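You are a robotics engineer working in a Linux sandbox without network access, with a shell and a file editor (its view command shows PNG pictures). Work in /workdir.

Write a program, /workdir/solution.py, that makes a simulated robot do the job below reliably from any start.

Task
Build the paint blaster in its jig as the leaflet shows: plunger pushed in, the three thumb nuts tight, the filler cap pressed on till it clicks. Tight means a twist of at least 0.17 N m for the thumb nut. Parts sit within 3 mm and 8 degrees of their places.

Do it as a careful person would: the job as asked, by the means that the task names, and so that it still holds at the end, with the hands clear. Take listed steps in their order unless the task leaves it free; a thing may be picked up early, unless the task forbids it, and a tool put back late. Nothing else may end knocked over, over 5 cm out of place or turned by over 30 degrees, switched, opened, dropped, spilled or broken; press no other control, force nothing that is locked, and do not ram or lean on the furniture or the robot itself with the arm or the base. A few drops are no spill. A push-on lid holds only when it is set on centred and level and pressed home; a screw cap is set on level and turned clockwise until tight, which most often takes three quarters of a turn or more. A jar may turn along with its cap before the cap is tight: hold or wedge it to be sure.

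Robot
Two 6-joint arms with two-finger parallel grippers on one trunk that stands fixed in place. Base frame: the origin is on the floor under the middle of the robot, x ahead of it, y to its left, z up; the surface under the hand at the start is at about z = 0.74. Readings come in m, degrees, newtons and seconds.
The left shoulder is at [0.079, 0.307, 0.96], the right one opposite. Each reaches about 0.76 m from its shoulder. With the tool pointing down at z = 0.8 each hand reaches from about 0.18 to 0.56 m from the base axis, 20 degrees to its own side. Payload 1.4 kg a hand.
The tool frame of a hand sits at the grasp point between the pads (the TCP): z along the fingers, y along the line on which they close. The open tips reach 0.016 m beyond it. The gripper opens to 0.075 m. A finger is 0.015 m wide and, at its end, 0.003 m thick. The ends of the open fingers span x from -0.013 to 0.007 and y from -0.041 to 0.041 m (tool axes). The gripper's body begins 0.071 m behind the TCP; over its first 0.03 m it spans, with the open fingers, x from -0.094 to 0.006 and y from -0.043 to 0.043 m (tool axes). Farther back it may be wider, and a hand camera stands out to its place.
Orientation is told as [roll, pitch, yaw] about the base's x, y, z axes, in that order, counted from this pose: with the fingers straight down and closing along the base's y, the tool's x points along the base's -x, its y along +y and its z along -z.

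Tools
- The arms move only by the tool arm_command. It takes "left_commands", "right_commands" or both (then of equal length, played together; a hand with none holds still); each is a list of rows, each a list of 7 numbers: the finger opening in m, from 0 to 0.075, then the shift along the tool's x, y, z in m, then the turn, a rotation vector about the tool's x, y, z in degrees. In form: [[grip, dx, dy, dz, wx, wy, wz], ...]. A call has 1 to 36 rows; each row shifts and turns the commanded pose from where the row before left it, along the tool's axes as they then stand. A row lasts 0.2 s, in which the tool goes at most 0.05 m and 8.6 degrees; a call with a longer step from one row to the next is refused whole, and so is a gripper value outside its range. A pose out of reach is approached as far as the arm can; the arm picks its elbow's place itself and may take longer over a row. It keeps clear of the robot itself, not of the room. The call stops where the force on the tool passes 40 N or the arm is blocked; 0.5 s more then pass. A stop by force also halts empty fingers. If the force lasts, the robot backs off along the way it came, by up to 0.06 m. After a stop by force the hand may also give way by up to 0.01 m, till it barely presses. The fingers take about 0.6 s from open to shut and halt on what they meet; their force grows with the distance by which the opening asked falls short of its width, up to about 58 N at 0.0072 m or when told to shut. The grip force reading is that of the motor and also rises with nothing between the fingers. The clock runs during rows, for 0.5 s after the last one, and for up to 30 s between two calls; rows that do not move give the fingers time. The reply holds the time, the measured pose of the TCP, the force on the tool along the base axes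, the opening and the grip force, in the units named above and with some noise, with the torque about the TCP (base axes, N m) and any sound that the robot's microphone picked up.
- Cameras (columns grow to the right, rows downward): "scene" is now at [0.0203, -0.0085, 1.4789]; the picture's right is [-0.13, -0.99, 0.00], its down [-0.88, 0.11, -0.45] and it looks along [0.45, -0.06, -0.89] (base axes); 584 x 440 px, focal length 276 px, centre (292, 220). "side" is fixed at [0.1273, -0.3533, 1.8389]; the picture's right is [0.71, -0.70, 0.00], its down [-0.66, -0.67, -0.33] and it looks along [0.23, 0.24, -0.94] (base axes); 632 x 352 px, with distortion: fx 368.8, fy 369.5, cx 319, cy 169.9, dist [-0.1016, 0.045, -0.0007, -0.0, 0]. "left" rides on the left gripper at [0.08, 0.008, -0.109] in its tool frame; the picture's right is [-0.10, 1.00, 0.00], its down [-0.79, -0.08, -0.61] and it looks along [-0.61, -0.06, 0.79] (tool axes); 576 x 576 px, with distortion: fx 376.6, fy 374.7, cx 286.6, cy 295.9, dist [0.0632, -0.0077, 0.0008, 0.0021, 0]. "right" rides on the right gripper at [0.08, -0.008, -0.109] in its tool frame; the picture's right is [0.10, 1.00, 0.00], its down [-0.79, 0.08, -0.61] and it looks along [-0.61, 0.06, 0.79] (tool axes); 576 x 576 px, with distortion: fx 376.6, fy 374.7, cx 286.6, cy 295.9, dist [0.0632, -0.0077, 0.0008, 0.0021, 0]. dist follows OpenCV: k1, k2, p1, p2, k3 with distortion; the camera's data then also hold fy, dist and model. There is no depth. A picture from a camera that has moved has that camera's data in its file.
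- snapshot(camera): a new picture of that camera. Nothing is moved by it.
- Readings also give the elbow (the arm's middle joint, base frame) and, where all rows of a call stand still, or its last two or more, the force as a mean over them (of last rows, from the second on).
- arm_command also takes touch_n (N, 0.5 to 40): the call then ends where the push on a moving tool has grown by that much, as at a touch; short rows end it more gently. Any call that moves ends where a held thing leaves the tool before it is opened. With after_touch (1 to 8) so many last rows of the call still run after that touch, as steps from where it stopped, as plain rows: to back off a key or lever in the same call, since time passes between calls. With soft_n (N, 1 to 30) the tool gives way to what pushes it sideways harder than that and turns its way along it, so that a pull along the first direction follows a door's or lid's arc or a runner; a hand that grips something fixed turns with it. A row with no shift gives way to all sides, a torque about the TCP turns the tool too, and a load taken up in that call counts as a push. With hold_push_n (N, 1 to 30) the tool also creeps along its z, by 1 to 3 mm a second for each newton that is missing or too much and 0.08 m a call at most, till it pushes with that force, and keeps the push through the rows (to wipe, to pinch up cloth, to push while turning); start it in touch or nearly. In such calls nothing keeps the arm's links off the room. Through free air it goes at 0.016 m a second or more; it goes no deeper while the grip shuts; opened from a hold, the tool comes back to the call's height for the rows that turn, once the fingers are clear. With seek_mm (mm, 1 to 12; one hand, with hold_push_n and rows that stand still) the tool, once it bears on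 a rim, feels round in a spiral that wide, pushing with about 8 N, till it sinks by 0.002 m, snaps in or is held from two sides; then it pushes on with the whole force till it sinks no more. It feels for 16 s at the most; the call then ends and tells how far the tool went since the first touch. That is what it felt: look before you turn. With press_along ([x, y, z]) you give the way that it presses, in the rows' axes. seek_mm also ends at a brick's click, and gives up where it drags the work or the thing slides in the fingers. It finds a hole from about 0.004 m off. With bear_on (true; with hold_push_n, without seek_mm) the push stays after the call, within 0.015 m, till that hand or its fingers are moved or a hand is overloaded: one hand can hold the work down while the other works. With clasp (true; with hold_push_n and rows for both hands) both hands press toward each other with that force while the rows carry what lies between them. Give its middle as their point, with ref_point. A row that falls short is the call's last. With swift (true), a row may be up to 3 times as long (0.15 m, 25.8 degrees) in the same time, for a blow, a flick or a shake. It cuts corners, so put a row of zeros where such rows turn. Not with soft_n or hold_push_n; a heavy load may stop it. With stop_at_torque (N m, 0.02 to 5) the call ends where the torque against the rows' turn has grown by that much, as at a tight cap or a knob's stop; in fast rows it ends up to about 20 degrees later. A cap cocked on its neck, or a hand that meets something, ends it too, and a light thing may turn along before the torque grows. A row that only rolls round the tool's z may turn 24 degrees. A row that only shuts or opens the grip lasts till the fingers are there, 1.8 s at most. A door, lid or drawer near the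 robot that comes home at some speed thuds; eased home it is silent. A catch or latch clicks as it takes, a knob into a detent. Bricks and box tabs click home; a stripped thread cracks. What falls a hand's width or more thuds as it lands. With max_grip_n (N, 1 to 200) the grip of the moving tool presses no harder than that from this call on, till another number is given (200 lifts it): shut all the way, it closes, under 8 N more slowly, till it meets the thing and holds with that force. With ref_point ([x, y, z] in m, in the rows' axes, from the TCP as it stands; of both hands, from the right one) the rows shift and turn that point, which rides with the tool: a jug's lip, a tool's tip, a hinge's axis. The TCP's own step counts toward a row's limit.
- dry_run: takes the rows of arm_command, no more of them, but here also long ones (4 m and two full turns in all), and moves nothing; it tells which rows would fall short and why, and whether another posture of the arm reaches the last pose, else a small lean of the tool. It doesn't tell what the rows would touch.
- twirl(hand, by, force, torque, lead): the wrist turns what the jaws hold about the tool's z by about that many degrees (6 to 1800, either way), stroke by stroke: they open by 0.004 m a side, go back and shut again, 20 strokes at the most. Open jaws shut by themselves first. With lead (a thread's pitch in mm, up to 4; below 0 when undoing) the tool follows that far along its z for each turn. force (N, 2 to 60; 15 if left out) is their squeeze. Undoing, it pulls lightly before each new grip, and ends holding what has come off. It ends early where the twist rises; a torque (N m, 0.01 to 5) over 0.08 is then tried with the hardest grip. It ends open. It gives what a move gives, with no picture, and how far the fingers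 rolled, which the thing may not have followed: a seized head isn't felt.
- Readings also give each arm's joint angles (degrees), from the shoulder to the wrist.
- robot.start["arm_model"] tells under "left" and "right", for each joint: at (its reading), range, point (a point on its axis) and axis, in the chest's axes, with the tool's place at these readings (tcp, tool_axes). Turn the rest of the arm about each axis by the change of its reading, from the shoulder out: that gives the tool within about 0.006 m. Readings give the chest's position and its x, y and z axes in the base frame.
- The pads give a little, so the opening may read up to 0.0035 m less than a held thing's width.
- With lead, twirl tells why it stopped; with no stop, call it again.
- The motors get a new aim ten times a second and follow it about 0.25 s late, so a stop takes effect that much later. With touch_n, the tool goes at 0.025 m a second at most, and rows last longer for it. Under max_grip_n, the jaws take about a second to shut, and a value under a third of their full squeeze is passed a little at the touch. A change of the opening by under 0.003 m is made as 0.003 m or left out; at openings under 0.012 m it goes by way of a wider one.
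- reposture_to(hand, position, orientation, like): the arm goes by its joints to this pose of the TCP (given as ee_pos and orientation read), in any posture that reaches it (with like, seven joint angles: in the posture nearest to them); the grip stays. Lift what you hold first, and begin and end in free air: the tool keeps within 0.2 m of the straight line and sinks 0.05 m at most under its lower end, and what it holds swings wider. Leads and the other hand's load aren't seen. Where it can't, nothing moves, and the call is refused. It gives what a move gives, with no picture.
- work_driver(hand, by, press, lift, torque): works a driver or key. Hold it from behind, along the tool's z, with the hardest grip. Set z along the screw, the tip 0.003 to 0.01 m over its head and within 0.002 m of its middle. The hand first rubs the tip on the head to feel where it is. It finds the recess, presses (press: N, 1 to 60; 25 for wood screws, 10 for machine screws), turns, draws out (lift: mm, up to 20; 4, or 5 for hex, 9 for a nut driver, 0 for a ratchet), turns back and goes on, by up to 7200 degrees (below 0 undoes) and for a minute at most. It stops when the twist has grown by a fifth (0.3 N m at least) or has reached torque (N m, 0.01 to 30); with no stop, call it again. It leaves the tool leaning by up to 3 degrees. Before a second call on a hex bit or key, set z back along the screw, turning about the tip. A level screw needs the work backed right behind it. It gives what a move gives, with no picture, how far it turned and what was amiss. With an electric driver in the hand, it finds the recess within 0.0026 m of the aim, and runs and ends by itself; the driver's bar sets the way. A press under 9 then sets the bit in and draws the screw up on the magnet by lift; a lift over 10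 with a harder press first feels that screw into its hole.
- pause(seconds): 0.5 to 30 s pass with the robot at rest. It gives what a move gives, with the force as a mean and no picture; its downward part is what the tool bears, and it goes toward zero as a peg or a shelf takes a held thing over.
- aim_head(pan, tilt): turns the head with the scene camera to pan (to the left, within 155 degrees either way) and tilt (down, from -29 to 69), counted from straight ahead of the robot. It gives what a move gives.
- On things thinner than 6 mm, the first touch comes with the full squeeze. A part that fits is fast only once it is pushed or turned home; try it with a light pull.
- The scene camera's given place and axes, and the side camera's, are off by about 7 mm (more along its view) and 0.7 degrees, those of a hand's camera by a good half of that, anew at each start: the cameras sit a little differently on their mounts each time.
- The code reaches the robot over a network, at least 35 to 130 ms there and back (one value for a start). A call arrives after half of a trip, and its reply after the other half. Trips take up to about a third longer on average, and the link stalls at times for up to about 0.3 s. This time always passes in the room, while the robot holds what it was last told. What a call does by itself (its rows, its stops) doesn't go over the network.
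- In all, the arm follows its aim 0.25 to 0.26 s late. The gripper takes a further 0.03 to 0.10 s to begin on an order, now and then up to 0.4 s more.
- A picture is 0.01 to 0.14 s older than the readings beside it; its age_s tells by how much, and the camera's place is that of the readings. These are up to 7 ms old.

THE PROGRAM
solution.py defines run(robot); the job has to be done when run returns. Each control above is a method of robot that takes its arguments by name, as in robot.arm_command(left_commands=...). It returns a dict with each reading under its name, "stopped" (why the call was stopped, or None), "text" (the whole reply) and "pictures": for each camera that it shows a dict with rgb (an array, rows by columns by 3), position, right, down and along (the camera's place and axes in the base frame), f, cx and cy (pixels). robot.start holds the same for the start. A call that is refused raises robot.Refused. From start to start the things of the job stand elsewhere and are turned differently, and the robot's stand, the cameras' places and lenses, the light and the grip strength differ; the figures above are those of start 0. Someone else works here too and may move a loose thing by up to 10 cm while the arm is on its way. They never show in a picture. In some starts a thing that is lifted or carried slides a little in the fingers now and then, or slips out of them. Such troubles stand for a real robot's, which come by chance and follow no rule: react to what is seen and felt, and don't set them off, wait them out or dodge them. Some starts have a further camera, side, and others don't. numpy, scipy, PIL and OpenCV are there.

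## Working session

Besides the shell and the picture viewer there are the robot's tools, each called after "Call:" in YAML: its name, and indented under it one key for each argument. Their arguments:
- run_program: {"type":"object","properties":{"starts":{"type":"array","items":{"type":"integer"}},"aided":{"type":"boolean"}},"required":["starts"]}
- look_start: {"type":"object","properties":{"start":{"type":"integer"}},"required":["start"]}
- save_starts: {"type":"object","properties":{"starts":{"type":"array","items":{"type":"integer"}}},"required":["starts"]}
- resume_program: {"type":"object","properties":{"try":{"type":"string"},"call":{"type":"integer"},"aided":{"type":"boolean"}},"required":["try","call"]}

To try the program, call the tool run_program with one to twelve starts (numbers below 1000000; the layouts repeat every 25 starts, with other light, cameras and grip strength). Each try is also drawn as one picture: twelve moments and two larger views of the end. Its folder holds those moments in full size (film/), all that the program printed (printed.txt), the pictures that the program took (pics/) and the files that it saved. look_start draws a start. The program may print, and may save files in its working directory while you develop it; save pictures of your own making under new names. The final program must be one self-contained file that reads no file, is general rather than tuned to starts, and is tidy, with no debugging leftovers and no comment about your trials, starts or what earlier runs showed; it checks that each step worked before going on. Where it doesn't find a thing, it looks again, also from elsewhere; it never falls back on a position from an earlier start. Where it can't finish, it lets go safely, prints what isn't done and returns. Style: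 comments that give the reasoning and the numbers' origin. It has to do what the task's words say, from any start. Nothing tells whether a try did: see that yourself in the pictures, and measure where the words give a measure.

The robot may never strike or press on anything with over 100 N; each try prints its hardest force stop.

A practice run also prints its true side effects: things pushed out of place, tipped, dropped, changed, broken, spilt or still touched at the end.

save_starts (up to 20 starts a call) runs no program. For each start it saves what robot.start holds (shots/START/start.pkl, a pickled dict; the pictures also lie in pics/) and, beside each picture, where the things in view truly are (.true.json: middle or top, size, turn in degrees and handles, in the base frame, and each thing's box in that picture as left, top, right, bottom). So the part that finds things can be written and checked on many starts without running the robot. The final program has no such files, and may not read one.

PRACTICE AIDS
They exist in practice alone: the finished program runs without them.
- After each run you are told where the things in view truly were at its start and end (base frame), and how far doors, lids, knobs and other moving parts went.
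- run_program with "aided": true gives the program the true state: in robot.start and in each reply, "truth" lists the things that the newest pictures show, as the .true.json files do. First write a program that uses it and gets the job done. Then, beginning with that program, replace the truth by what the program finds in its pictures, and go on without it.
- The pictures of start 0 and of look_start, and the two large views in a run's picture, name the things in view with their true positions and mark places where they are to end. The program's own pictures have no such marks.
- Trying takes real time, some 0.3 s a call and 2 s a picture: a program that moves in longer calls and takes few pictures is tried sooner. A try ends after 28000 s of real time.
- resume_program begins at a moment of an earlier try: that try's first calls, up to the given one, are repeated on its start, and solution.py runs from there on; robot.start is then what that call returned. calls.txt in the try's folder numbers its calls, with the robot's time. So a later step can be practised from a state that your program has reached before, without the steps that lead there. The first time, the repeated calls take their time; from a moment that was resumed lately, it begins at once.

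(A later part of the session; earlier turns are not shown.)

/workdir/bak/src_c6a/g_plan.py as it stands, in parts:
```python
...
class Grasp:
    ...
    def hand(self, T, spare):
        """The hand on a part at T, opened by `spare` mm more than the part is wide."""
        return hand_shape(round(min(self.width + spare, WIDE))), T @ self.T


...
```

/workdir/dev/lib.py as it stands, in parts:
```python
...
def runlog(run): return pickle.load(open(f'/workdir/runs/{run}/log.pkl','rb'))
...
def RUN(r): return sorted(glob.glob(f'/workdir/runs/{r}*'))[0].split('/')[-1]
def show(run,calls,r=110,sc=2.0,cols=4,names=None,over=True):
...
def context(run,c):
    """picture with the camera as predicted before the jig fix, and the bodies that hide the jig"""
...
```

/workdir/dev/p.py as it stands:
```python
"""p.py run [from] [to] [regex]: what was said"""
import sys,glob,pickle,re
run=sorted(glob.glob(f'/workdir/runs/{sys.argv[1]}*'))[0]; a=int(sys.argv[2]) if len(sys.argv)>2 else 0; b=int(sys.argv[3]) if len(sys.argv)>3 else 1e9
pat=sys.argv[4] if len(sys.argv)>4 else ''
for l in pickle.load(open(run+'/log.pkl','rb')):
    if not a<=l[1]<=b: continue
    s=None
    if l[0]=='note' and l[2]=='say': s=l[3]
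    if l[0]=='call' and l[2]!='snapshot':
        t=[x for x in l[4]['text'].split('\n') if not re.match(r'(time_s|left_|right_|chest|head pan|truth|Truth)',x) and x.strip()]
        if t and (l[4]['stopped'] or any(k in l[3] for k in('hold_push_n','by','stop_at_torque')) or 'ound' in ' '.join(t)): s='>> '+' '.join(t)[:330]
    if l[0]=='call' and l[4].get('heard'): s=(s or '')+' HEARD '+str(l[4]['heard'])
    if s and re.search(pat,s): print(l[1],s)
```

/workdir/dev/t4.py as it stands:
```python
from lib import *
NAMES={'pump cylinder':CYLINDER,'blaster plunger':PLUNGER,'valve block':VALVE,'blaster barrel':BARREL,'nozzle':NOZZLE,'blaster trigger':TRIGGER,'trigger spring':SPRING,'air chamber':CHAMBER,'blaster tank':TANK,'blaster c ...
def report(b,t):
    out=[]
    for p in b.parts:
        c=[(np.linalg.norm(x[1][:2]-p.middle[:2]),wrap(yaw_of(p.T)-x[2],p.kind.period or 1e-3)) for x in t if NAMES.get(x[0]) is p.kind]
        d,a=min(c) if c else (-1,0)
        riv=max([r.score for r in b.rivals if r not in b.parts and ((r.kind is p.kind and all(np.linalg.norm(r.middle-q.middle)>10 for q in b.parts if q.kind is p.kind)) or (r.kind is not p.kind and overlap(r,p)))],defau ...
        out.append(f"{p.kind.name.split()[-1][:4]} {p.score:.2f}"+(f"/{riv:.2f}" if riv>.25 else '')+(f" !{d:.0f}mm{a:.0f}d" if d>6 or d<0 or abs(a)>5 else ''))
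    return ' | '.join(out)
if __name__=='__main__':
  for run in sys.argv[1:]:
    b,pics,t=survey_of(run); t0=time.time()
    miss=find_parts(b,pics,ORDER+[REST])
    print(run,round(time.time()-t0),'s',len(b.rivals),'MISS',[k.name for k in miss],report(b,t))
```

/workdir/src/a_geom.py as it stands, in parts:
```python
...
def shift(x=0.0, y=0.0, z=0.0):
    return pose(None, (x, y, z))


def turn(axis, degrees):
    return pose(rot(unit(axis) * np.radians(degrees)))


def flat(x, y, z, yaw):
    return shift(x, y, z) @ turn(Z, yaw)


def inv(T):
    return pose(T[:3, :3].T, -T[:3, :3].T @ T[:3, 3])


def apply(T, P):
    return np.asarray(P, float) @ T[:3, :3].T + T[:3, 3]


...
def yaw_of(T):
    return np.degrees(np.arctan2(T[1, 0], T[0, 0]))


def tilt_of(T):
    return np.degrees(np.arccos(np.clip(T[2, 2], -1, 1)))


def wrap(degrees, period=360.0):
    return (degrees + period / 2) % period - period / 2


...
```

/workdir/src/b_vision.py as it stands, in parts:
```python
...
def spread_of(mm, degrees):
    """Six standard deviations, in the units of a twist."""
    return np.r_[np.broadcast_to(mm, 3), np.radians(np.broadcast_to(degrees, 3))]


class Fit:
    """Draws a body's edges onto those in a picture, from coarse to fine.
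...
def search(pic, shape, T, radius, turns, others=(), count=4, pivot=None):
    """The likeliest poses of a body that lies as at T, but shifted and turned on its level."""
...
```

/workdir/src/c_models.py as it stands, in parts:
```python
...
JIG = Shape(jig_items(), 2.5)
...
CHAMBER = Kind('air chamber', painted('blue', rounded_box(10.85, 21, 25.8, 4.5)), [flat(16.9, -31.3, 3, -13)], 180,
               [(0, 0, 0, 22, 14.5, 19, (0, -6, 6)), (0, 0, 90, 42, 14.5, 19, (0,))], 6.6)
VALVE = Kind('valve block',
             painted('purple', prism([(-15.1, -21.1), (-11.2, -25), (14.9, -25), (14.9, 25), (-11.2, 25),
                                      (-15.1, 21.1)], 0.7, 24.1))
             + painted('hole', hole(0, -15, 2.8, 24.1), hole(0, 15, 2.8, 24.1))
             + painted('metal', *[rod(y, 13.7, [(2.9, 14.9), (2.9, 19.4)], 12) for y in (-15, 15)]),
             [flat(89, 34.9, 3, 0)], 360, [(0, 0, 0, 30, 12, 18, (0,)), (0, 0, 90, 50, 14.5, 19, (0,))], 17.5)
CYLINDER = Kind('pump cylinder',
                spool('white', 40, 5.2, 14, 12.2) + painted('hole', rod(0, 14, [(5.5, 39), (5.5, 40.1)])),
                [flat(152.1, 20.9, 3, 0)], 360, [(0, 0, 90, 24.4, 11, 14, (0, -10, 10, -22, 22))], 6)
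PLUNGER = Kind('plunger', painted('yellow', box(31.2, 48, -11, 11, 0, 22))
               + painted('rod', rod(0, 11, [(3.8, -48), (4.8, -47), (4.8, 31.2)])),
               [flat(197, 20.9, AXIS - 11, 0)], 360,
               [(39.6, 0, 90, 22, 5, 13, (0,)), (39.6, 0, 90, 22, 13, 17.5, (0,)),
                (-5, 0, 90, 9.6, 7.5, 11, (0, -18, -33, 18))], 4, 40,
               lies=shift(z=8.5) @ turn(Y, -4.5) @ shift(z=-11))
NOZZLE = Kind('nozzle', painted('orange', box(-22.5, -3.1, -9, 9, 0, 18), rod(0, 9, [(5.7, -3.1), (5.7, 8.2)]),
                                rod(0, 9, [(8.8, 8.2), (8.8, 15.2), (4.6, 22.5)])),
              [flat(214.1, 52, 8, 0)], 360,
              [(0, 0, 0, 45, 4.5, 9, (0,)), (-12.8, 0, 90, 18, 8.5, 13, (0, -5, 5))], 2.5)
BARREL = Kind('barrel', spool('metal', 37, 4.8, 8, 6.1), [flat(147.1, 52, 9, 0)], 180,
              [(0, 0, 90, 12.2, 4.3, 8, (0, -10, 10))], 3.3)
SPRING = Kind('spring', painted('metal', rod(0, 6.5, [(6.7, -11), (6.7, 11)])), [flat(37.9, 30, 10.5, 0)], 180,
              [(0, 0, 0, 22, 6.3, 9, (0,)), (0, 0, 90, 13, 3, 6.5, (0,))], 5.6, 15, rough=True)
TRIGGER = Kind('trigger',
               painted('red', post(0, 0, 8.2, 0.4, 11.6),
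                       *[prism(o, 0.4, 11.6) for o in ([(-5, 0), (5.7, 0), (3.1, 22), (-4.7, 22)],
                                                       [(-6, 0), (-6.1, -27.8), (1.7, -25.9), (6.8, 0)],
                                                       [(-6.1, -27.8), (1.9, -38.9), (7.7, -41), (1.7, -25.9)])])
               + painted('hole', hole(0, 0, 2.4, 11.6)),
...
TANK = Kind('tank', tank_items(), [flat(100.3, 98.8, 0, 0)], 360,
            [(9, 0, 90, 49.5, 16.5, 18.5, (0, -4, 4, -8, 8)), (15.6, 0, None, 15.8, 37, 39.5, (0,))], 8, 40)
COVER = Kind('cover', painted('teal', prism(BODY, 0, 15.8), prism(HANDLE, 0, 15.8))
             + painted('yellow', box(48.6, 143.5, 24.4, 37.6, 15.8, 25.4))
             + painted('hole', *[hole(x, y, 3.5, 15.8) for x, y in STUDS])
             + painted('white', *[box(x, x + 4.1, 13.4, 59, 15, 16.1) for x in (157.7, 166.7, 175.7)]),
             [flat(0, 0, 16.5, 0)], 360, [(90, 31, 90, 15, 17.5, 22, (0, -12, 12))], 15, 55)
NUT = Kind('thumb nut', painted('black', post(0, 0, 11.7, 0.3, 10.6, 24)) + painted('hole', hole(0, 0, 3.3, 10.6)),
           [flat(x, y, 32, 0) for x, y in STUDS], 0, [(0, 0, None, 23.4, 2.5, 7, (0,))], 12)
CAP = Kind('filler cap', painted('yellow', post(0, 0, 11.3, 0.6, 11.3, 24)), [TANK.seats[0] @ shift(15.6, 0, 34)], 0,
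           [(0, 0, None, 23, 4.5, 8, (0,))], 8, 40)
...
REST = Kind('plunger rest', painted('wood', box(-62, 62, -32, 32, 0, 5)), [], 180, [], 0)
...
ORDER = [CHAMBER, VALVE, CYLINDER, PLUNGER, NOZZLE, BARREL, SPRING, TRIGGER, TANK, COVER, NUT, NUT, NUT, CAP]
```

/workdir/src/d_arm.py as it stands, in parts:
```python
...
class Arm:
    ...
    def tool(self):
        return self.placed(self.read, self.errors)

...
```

View /workdir/tmp/a.png

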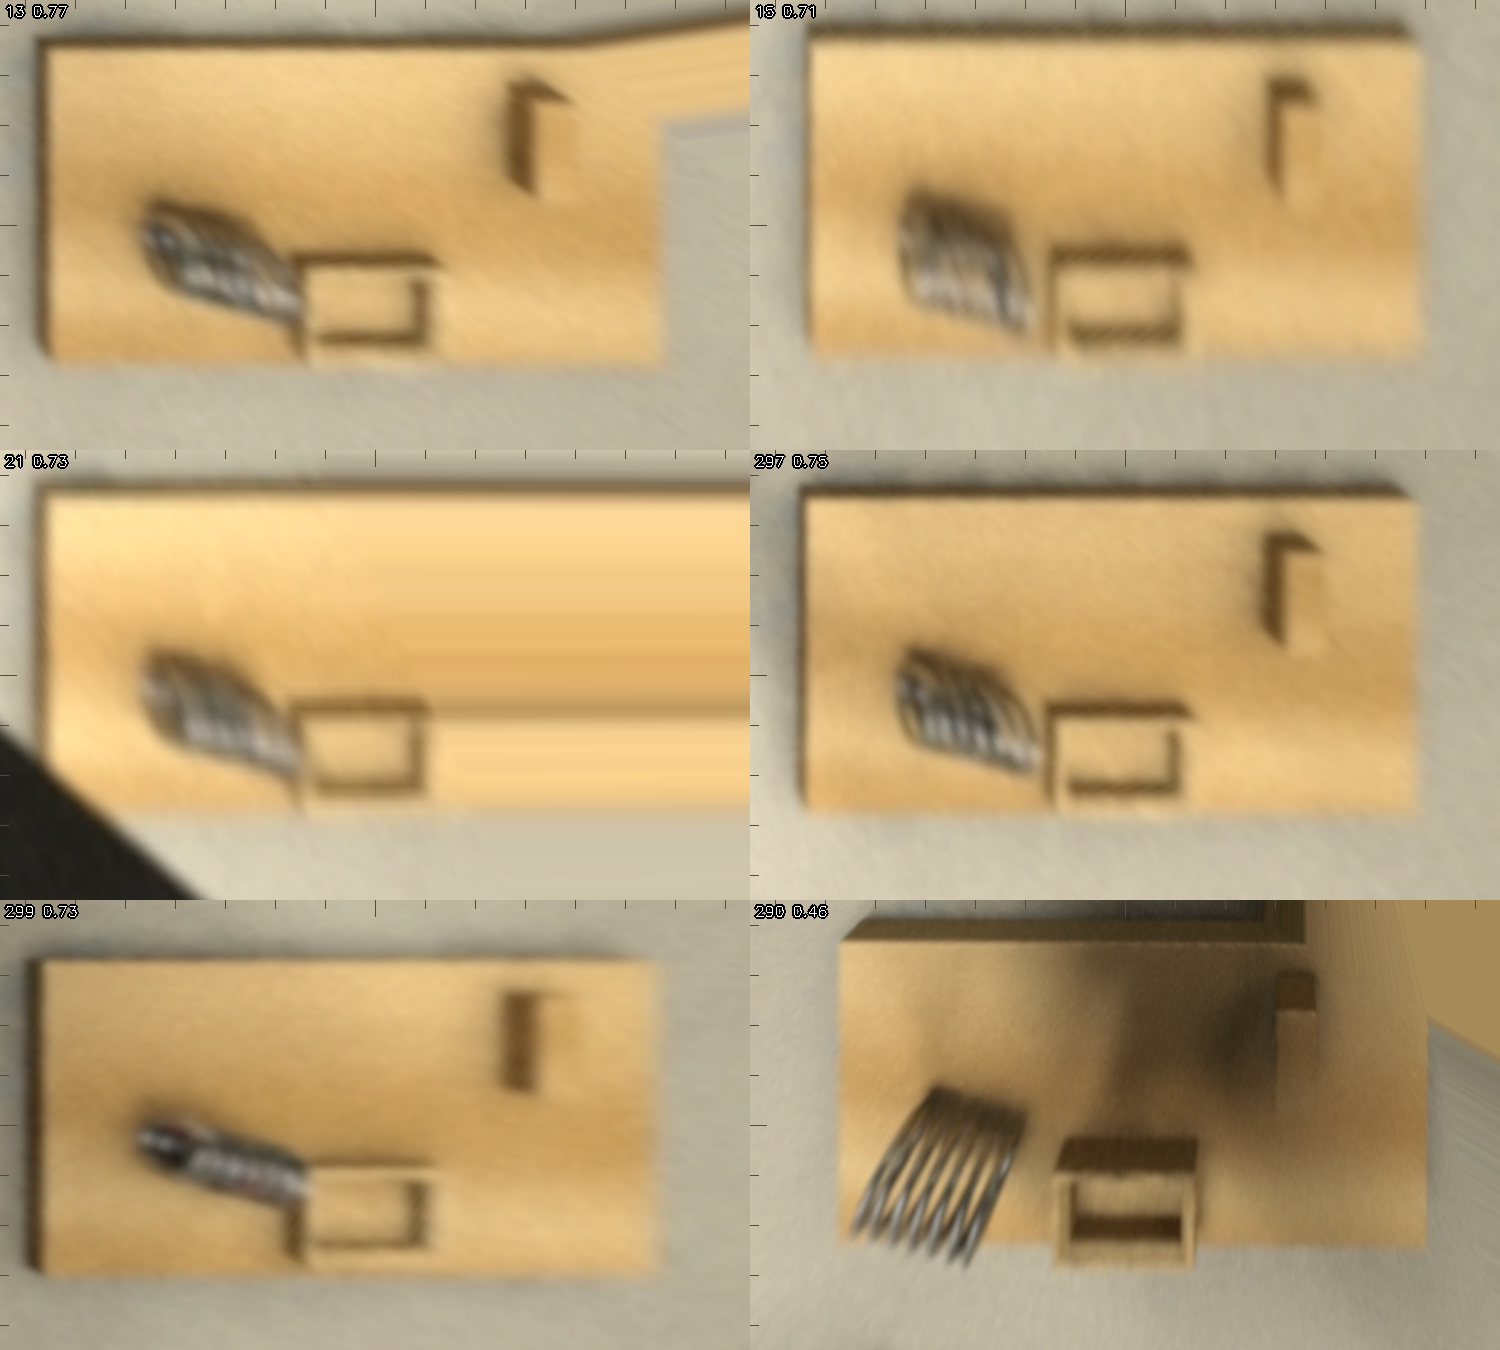

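```bash
cd /workdir/dev; cat > cmp.py <<'E'
"""cmp.py run [regex]: fitted against true poses (program's world taken to the true one by the jig)"""
from t4 import *
import re
OFF={VALVE:(-2.4,0),TRIGGER:(-1,9.5),TANK:(0,5.2),COVER:(-103.5,5)}
MIDZ={CYLINDER:14,PLUNGER:11,VALVE:12.5,BARREL:8,NOZZLE:9,TRIGGER:6,SPRING:6.5,CHAMBER:13,TANK:21,COVER:13,CAP:6,NUT:5.3,REST:5}
def rows(run):
    L=runlog(run); K={k.name:k for k in ORDER+[REST]}; T={l[1]:l[4]['truth'] for l in L if l[0]=='call' and l[4].get('truth')}
    jig=[l for l in L if l[2]=='state'][0][4]['jig']; S=[x for t in T.values() for x in t if 'shell' in x['name']][0]['centre']
    M=jig@inv(flat(S[0]*1000,S[1]*1000,748,-90)@shift(-103.5,5,0)); last={}
    for l in L:
        if l[2]=='fit' and l[4]!='jig' and l[1]==l[3]: last[l[3],l[4]]=l
    for (c,n),l in last.items():
        k=K[n]; o=OFF.get(k,(0,0)); p=apply(l[7],(-o[0],-o[1],MIDZ[k]))
        xs=[x for x in T.get(c,[]) if NAMES.get(x['name']) is k]
        if not xs: continue
        x=min(xs,key=lambda x:np.linalg.norm(apply(M,np.array(x['centre'])*1000)-p)); q=apply(M,np.array(x['centre'])*1000)
        yield c,n,l[8],apply(inv(jig),q),(p-q)@jig[:3,:3],wrap(yaw_of(l[7])-x['yaw']-yaw_of(M),k.period or 1e-3),tilt_of(l[7]),x['tilt']
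if __name__=='__main__':
    for r in rows(RUN(sys.argv[1])):
        if re.search(sys.argv[2] if len(sys.argv)>2 else '',r[1]): print(r[0],r[1][-7:],f'{r[2]:.2f}',r[3].round(),'err',r[4].round(1),f'yaw {r[5]:.1f} tilt {r[6]:.1f}/{r[7]}')
E
python cmp.py 023_start58 | awk '$1>40'; python cmp.py 023_start53 plunger | awk '$1>40' | head -30
```

```text
42 chamber 0.08 [298. 148.   5.] err [57.1 34.3 -0. ] yaw 11.5 tilt 0.0/0
47 chamber 0.58 [298. 148.   5.] err [-0.4 -0.2 -0.1] yaw 0.6 tilt 0.1/0
49 chamber 0.68 [298. 148.   5.] err [-1.   0.6 -0.8] yaw -0.6 tilt 0.3/0
51 chamber 0.63 [298. 148.   5.] err [-1.   0.8 -0.9] yaw -1.0 tilt 0.3/0
58 chamber 0.66 [296. 147.  31.] err [-0.5  0.8 -0.1] yaw 0.3 tilt 0.4/1
60 chamber 0.30 [ 16. -32.  47.] err [-0.2  0.3 -0.3] yaw -0.3 tilt 0.1/0
62 chamber 0.18 [ 16. -31.  27.] err [-1.7 -7.2 -0.8] yaw 0.9 tilt 0.2/0
69 chamber 0.41 [ 19. -32.  16.] err [-1.8  0.2 -0. ] yaw -2.5 tilt 0.3/0
71 e block 0.67 [519.  71.   5.] err [ 2.8 -2.2 -1.2] yaw 0.4 tilt 0.5/0
73 e block 0.63 [519.  71.   5.] err [ 1.7 -2.1 -1.2] yaw 0.5 tilt 0.8/0
79 e block 0.52 [519.  72.  34.] err [ 2.3 -3.  -0.4] yaw 0.3 tilt 0.3/0
81 e block 0.40 [92. 34. 58.] err [-0.5 -0.1  0.4] yaw 0.5 tilt 0.3/1
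83 e block 0.36 [92. 36. 35.] err [-1.3 -1.   0.5] yaw 0.7 tilt 0.1/1
91 e block 0.58 [92. 35. 16.] err [-0.4 -0.6 -0.5] yaw -0.2 tilt 0.7/0
129 ylinder 0.34 [420. 305.   6.] err [ -82.4 -398.9   -0. ] yaw -98.0 tilt 0.0/0
131 ylinder 0.78 [420. 305.   6.] err [ 1.4  1.6 -0. ] yaw 0.4 tilt 0.1/0
133 ylinder 0.78 [420. 305.   6.] err [-0.   1.9 -0. ] yaw -0.3 tilt 0.5/0
135 ylinder 0.79 [420. 305.   6.] err [2.1 2.2 0.2] yaw 0.1 tilt 0.2/0
137 ylinder 0.66 [420. 305.   6.] err [ 2.   1.9 -0.4] yaw 0.1 tilt 0.2/0
139 ylinder 0.64 [420. 305.   6.] err [2.5 2.3 0.1] yaw 0.1 tilt 0.3/0
147 ylinder 0.72 [419. 204.   6.] err [ 2.7 -0.3 -0.4] yaw -0.2 tilt 0.5/0
149 ylinder 0.65 [419. 204.   6.] err [ 1.9 -0.8 -0.3] yaw 0.2 tilt 0.4/0
151 ylinder 0.61 [419. 204.   6.] err [ 1.4 -0.5 -0.6] yaw 0.0 tilt 0.2/0
153 ylinder 0.66 [419. 204.   6.] err [ 1.  -0.4 -0.9] yaw 0.1 tilt 0.1/0
160 ylinder 0.44 [418. 203.  33.] err [2.4 0.5 1.1] yaw -0.3 tilt 0.1/0
167 ylinder 0.49 [458. 127.   6.] err [-4.4 -2.4 -0.6] yaw 0.0 tilt 0.1/0
169 ylinder 0.47 [458. 127.   6.] err [-3.5 -2.4 -0.3] yaw -0.2 tilt 0.3/0
176 ylinder 0.49 [458. 125.  36.] err [ 0.7 -3.5 -0. ] yaw -0.2 tilt 0.3/0
178 ylinder 0.46 [153.  22.  49.] err [ 0.2 -0.8  0.6] yaw -0.0 tilt 0.4/1
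180 ylinder 0.45 [151.  21.  25.] err [ 1.1 -0.8  1.1] yaw -0.5 tilt 0.2/1
187 ylinder 0.38 [153.  20.  17.] err [0.3 0.1 0.2] yaw -0.1 tilt 1.5/0
190 plunger 0.66 [-306.  136.    1.] err [-0.8  2.8 -1.7] yaw 0.0 tilt 4.2/4
192 plunger 0.57 [-306.  136.    1.] err [-1.6  2.2 -0.7] yaw 0.2 tilt 4.8/4
197 plunger 0.61 [-306.  135.   31.] err [-1.5  1.1  0.8] yaw -0.0 tilt 4.6/4
205 plunger 0.63 [ -80. -112.    1.] err [-1.9  0.3 -1.3] yaw -0.2 tilt 4.5/4
207 plunger 0.60 [ -80. -112.    1.] err [-2.4  0.4 -1.4] yaw -0.0 tilt 4.3/4
212 plunger 0.54 [ -80. -113.   33.] err [-6.1  2.3 -4. ] yaw 0.7 tilt 4.3/4
214 plunger 0.47 [249.  25.  51.] err [-6.  -0.6 -4. ] yaw 0.6 tilt 0.1/1
216 plunger 0.41 [251.  21.  28.] err [-6.6 -0.5 -3.8] yaw 0.9 tilt 0.1/1
230 plunger 0.59 [204.  21.  19.] err [-3.5  0.1 -2.1] yaw 0.3 tilt 2.1/2
232 plunger 0.27 [204.  21.  19.] err [-1.3  0.5 -2. ] yaw -0.4 tilt 1.7/2
234 plunger 0.52 [204.  21.  19.] err [-2.4  0.3 -2.1] yaw 0.4 tilt 0.4/2
236 plunger 0.41 [204.  21.  19.] err [-2.2  0.1 -2.1] yaw 0.9 tilt 0.2/2
245 plunger 0.54 [200.  22.  19.] err [-2.7 -0.3 -2. ] yaw 0.2 tilt 1.3/2
247 nozzle 0.73 [344.  49.   1.] err [-0.6 -0.2 -0.2] yaw 0.1 tilt 0.0/0
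249 nozzle 0.73 [344.  49.   1.] err [-0.3 -0.3 -0.3] yaw 0.1 tilt 0.1/0
255 nozzle 0.56 [342.  48.  31.] err [-0.8 -0.1  0.6] yaw 0.1 tilt 0.2/0
257 nozzle 0.53 [214.  54.  45.] err [ 0.4 -1.4  0.6] yaw 0.6 tilt 0.3/1
259 nozzle 0.48 [214.  52.  21.] err [ 1.1 -0.4 -0.1] yaw 0.6 tilt 0.2/0
265 nozzle 0.64 [215.  52.  17.] err [-0.1 -0.3 -0.1] yaw 0.2 tilt 2.5/0
267 barrel 0.74 [329. -88.   0.] err [-0.2 -0.1 -0.4] yaw 0.1 tilt 0.7/0
269 barrel 0.69 [329. -88.   0.] err [-0.4 -0.1 -0.6] yaw 0.2 tilt 0.6/0
276 barrel 0.57 [328. -88.  30.] err [-0.8  0.3  0.2] yaw 0.2 tilt 0.2/0
278 barrel 0.50 [150.  54.  46.] err [-0.9 -0.1 -0.1] yaw -0.3 tilt 0.4/1
280 barrel 0.31 [150.  51.  20.] err [-4.9  0.1  0.6] yaw -0.6 tilt 0.1/0
287 barrel 0.65 [148.  53.  17.] err [ 0.  -0.7 -0.1] yaw 0.1 tilt 1.5/0
290 spring 0.70 [-128.  236.    3.] err [12.5  9.5 -4.2] yaw 0.2 tilt 0.2/0
292 spring 0.28 [-128.  236.    3.] err [22.1 17.5 -4.3] yaw -4.5 tilt 0.1/0
297 spring 0.64 [-128.  236.    3.] err [-3.2 10.9 -4.5] yaw -4.4 tilt 0.0/0
299 spring 0.52 [-128.  236.    3.] err [-6.7  5.7 -4.5] yaw -12.5 tilt 0.0/0
181 plunger 0.66 [-228.  245.    1.] err [0.2 3.1 0.1] yaw 0.2 tilt 4.6/4
183 plunger 0.61 [-228.  245.    1.] err [ 0.2  3.3 -1.6] yaw 0.6 tilt 6.2/4
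188 plunger 0.46 [-215.  219.    1.] err [-1.6  1.1 -4.1] yaw -0.0 tilt 8.9/4
190 plunger 0.36 [-215.  219.    1.] err [-5.1  0.1 -1.8] yaw -3.6 tilt 8.9/4
192 plunger 0.32 [-215.  219.    1.] err [-2.6  2.9  0.5] yaw -1.2 tilt 7.6/4
200 plunger 0.51 [-165.  189.    1.] err [-3.8  0.  -3.5] yaw -3.2 tilt 4.4/4
202 plunger 0.55 [-165.  189.    1.] err [-3.6  2.4 -0.9] yaw 0.3 tilt 5.3/4
204 plunger 0.40 [-165.  189.    1.] err [-3.2  2.8  0.2] yaw 2.7 tilt 5.1/4
211 plunger 0.29 [-163.  190.   33.] err [-7.   7.4 -2.6] yaw 0.5 tilt 5.1/4
213 plunger 0.29 [243.  25.  51.] err [ 5.8 -1.2 -5.2] yaw 0.6 tilt 0.4/1
215 plunger 0.30 [244.  22.  28.] err [ 5.6 -1.5 -4.3] yaw 1.1 tilt 0.3/1
226 plunger 0.47 [194.  20.  17.] err [-0.2 -0.4 -0. ] yaw 3.4 tilt 9.9/15
228 plunger 0.47 [194.  20.  17.] err [-0.7  1.  -0. ] yaw -0.0 tilt 1.0/15
230 plunger 0.28 [194.  20.  17.] err [-1.1 -2.9 -0.1] yaw 8.5 tilt 0.1/15
275 plunger 0.24 [194.  20.  17.] err [ -78.7 -222.9  -17. ] yaw 1.5 tilt 16.5/15
277 plunger 0.07 [194.  20.  17.] err [ -74.4 -219.5  -17. ] yaw 6.3 tilt 17.4/15
326 plunger 0.24 [194.  20.  17.] err [ -76.9 -223.2  -16.9] yaw 1.6 tilt 17.2/15
328 plunger 0.15 [194.  20.  17.] err [ -71.1 -220.3  -16.9] yaw 0.6 tilt 4.7/15
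377 plunger 0.23 [194.  20.  17.] err [  40.  -120.2  -17.1] yaw -7.0 tilt 5.7/15
415 plunger 0.19 [194.  20.  17.] err [ 184.6 -193.3  -17.8] yaw 132.7 tilt 0.8/15
```

```bash
cd /workdir/dev; cat > t6.py <<'E'
from cmp import *
K={k.name:k for k in ORDER+[REST]}
for run in sys.argv[1:]:
    run=RUN(run); L=runlog(run); held=[l[1] for l in L if l[2]=='say' and l[3].startswith('held')]
    R={r[0]:r for r in rows(run)}
    for c in held:
        if c not in R: continue
        pic,others,f=context(run,c); l=[l for l in f if l[4]!='jig'][0]; k=K[l[4]]; pic.cam=l[5]
        pic.hand=pic.hand[0],pic.cam@inv(pic.seat); tool=pic.hand[1]
        st=[x for x in L if x[2]=='state' and x[1]<c][-1][4]
        others=[pic.hand,(JIG,st['jig'])]+others[1:-1]
        frame=flat(*tool[:3,3],yaw_of(tool@turn(Z,90))+90); o=[]
        w=[l for l in f if l[4]!='jig'][-1]; ztrue=apply(w[7],k.shape.middle)[2]-R[c][4][2]
        for zs,ps in ((0.03,0.05),(1,0.05),(3,0.05),(3,1)):
            fit=Fit(pic,k.shape,l[6],spread_of((3,0.7,zs),(0.3,ps,1.5)),7.5,others,frame)
            o.append(f'{fit.score:.2f} {apply(fit.T,k.shape.middle)[2]-ztrue:5.1f}')
        print(c,l[4][-8:].ljust(8),' | '.join(o))
E
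python t6.py 023_start58 023_start53
```

```text
58  chamber 0.66  -0.1 | 0.68  -0.5 | 0.67  -0.6 | 0.67  -0.6
60  chamber 0.30  -0.3 | 0.30  -0.3 | 0.30  -0.2 | 0.30  -0.2
62  chamber 0.20  -0.8 | 0.20  -1.1 | 0.22  -1.3 | 0.22  -1.4
79 ve block 0.52  -0.4 | 0.53  -0.5 | 0.52  -0.5 | 0.51  -0.7
81 ve block 0.40   0.4 | 0.40   0.7 | 0.40   0.8 | 0.40   0.8
83 ve block 0.36   0.5 | 0.36   0.5 | 0.37   0.5 | 0.37   0.5
160 cylinder 0.44   1.1 | 0.61  -0.6 | 0.60  -0.6 | 0.61  -1.6
176 cylinder 0.48  -0.0 | 0.58  -1.4 | 0.58  -1.5 | 0.58  -1.5
178 cylinder 0.46   0.6 | 0.47  -0.2 | 0.47  -0.2 | 0.51   0.1
180 cylinder 0.44   1.1 | 0.44   1.0 | 0.44   1.0 | 0.41   1.3
197 plunger  0.61   0.8 | 0.67  -0.7 | 0.68  -1.0 | 0.68  -1.0
212 plunger  0.55  -4.0 | 0.73  -1.2 | 0.73  -0.7 | 0.74  -0.8
214 plunger  0.47  -4.0 | 0.62  -1.5 | 0.62  -1.0 | 0.62  -1.0
216 plunger  0.40  -3.8 | 0.46  -2.0 | 0.45  -1.3 | 0.47  -1.8
255 nozzle   0.56   0.6 | 0.62  -0.7 | 0.63  -1.3 | 0.62  -1.3
257 nozzle   0.53   0.6 | 0.55  -0.6 | 0.56  -1.5 | 0.56  -1.5
259 nozzle   0.49  -0.1 | 0.51  -1.3 | 0.52  -2.3 | 0.54  -2.3
276 barrel   0.57   0.2 | 0.63  -1.5 | 0.62  -1.8 | 0.67  -1.0
278 barrel   0.50  -0.1 | 0.49  -1.2 | 0.49  -1.6 | 0.53  -0.5
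280 barrel   0.32   0.6 | 0.32  -0.4 | 0.32   3.8 | 0.37   3.4
76  chamber 0.56   0.1 | 0.65   1.4 | 0.64   1.5 | 0.64   1.5
78  chamber 0.34  -2.6 | 0.58  -0.8 | 0.58  -0.7 | 0.58  -0.6
80  chamber 0.25  -2.3 | 0.34  -0.9 | 0.34  -0.7 | 0.35  -0.6
97 ve block 0.41   1.1 | 0.42   0.9 | 0.42   0.9 | 0.43   0.9
142 ve block 0.42   0.4 | 0.44   1.1 | 0.44   1.1 | 0.45   1.2
144 ve block 0.36  -0.4 | 0.47   1.1 | 0.47   1.1 | 0.47   1.1
146 ve block 0.34  -0.6 | 0.40   0.5 | 0.40   0.6 | 0.43   0.8
167 cylinder 0.57   0.6 | 0.63   1.3 | 0.63   1.4 | 0.61   1.4
169 cylinder 0.51  -1.4 | 0.55  -0.6 | 0.55  -0.6 | 0.54  -0.6
171 cylinder 0.53  -1.0 | 0.56  -0.2 | 0.56  -0.2 | 0.56  -0.1
211 plunger  0.29  -2.6 | 0.47   3.1 | 0.47   3.3 | 0.52   2.9
213 plunger  0.29  -5.2 | 0.44  -0.1 | 0.46   0.5 | 0.54   0.7
215 plunger  0.28  -4.3 | 0.42   0.0 | 0.44   1.0 | 0.50   1.7
```

```bash
cd /workdir/dev; python p.py 023_start53 198 232 | sed 's/np.float64//g' | cut -c1-160; python - <<'E'
from lib import *
show('023_start53',[204,211,215,226,228,230],r=150,sc=1.6,cols=3,names=['plunger'])
E
```

```text
200 FOUND [('plunger', [683.0, 406.0, 746.0], (0.46), True)] MISSING []
200 PLAN plunger left 46 22 True
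202 take plunger 22 0.55 [2.7 -2.2 1.5 0.3 -1.1 3.7]
204 take plunger 0 0.40 [0.0 -0.4 1.1 0.8 0.3 2.4]
205 touched 2.59
206 at [4.9 0.1 0.6 0.0 0.3 0.5]
207 at [-3.3 0.9 -1.4 -0.1 -0.1 -0.1]
208 at [-0.3 0.3 0.2 -0.2 0.2 0.1]
209 width 21.10 22
211 held 0.21 [-0.3 0.1 0.0 -0.0 -0.0 0.7] 0.29 [-5.4 1.3 0.0 0.0 0.0 -0.2] 21.10 False
213 held 0.25 [-2.1 0.3 0.0 0.0 0.0 0.6] 0.29 [-4.3 0.8 0.0 0.2 -0.0 0.1] 21.10 True
215 held 0.26 [-1.8 0.2 0.0 -0.0 0.0 0.7] 0.30 [-5.1 0.9 -0.0 0.2 -0.0 0.1] 21.10 True
215 off [0.0 0.6 -0.3 -0.1 0.0 -0.0]
216 down [1.0 1.6 1.9 0.1 -0.1 0.0] [-2.7  1.7  0.5]
217 down [1.1 0.7 -2.3 0.1 -0.1 0.0] [-2.3  1.7 -0.1]
217 slide [49.1 0.7 -2.3 0.1 -0.1 0.0] [-2.3  1.7 -0.1]
218 slide [35.6 -2.1 -1.5 -0.3 -0.0 0.2] [ 0.9 -0.6 -0.4]
219 slide [24.2 -2.1 0.1 -0.3 -0.5 -0.2] [ 2.8 -1.5 -0.3]
220 slide [15.4 -2.4 -1.4 -0.2 -0.8 -0.5] [-0.3 -1.3 -0.4]
221 slide [1.5 -2.5 -2.4 -0.4 -0.2 -0.2] [-0.3 -0.6  0. ]
222 slide [-0.3 -2.7 -1.7 -0.4 -0.1 -0.1] [ 0.8 -0.2 -0.2]
226 RESULT plunger 0.47 [-2.67 -1.33 -0.05 -9.86  0.76  3.46] True
228 RESULT plunger 0.47 [-3.22  0.14 -0.01 -0.67  0.74 -0.02] True
228 REDO plunger
230 take plunger 22 0.28 [-0.8 -3.2 -0.1 -0.1 0.1 6.7]
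230 AGAIN plunger the plunger is not where it was
232 FOUND [] MISSING ['plunger']
```

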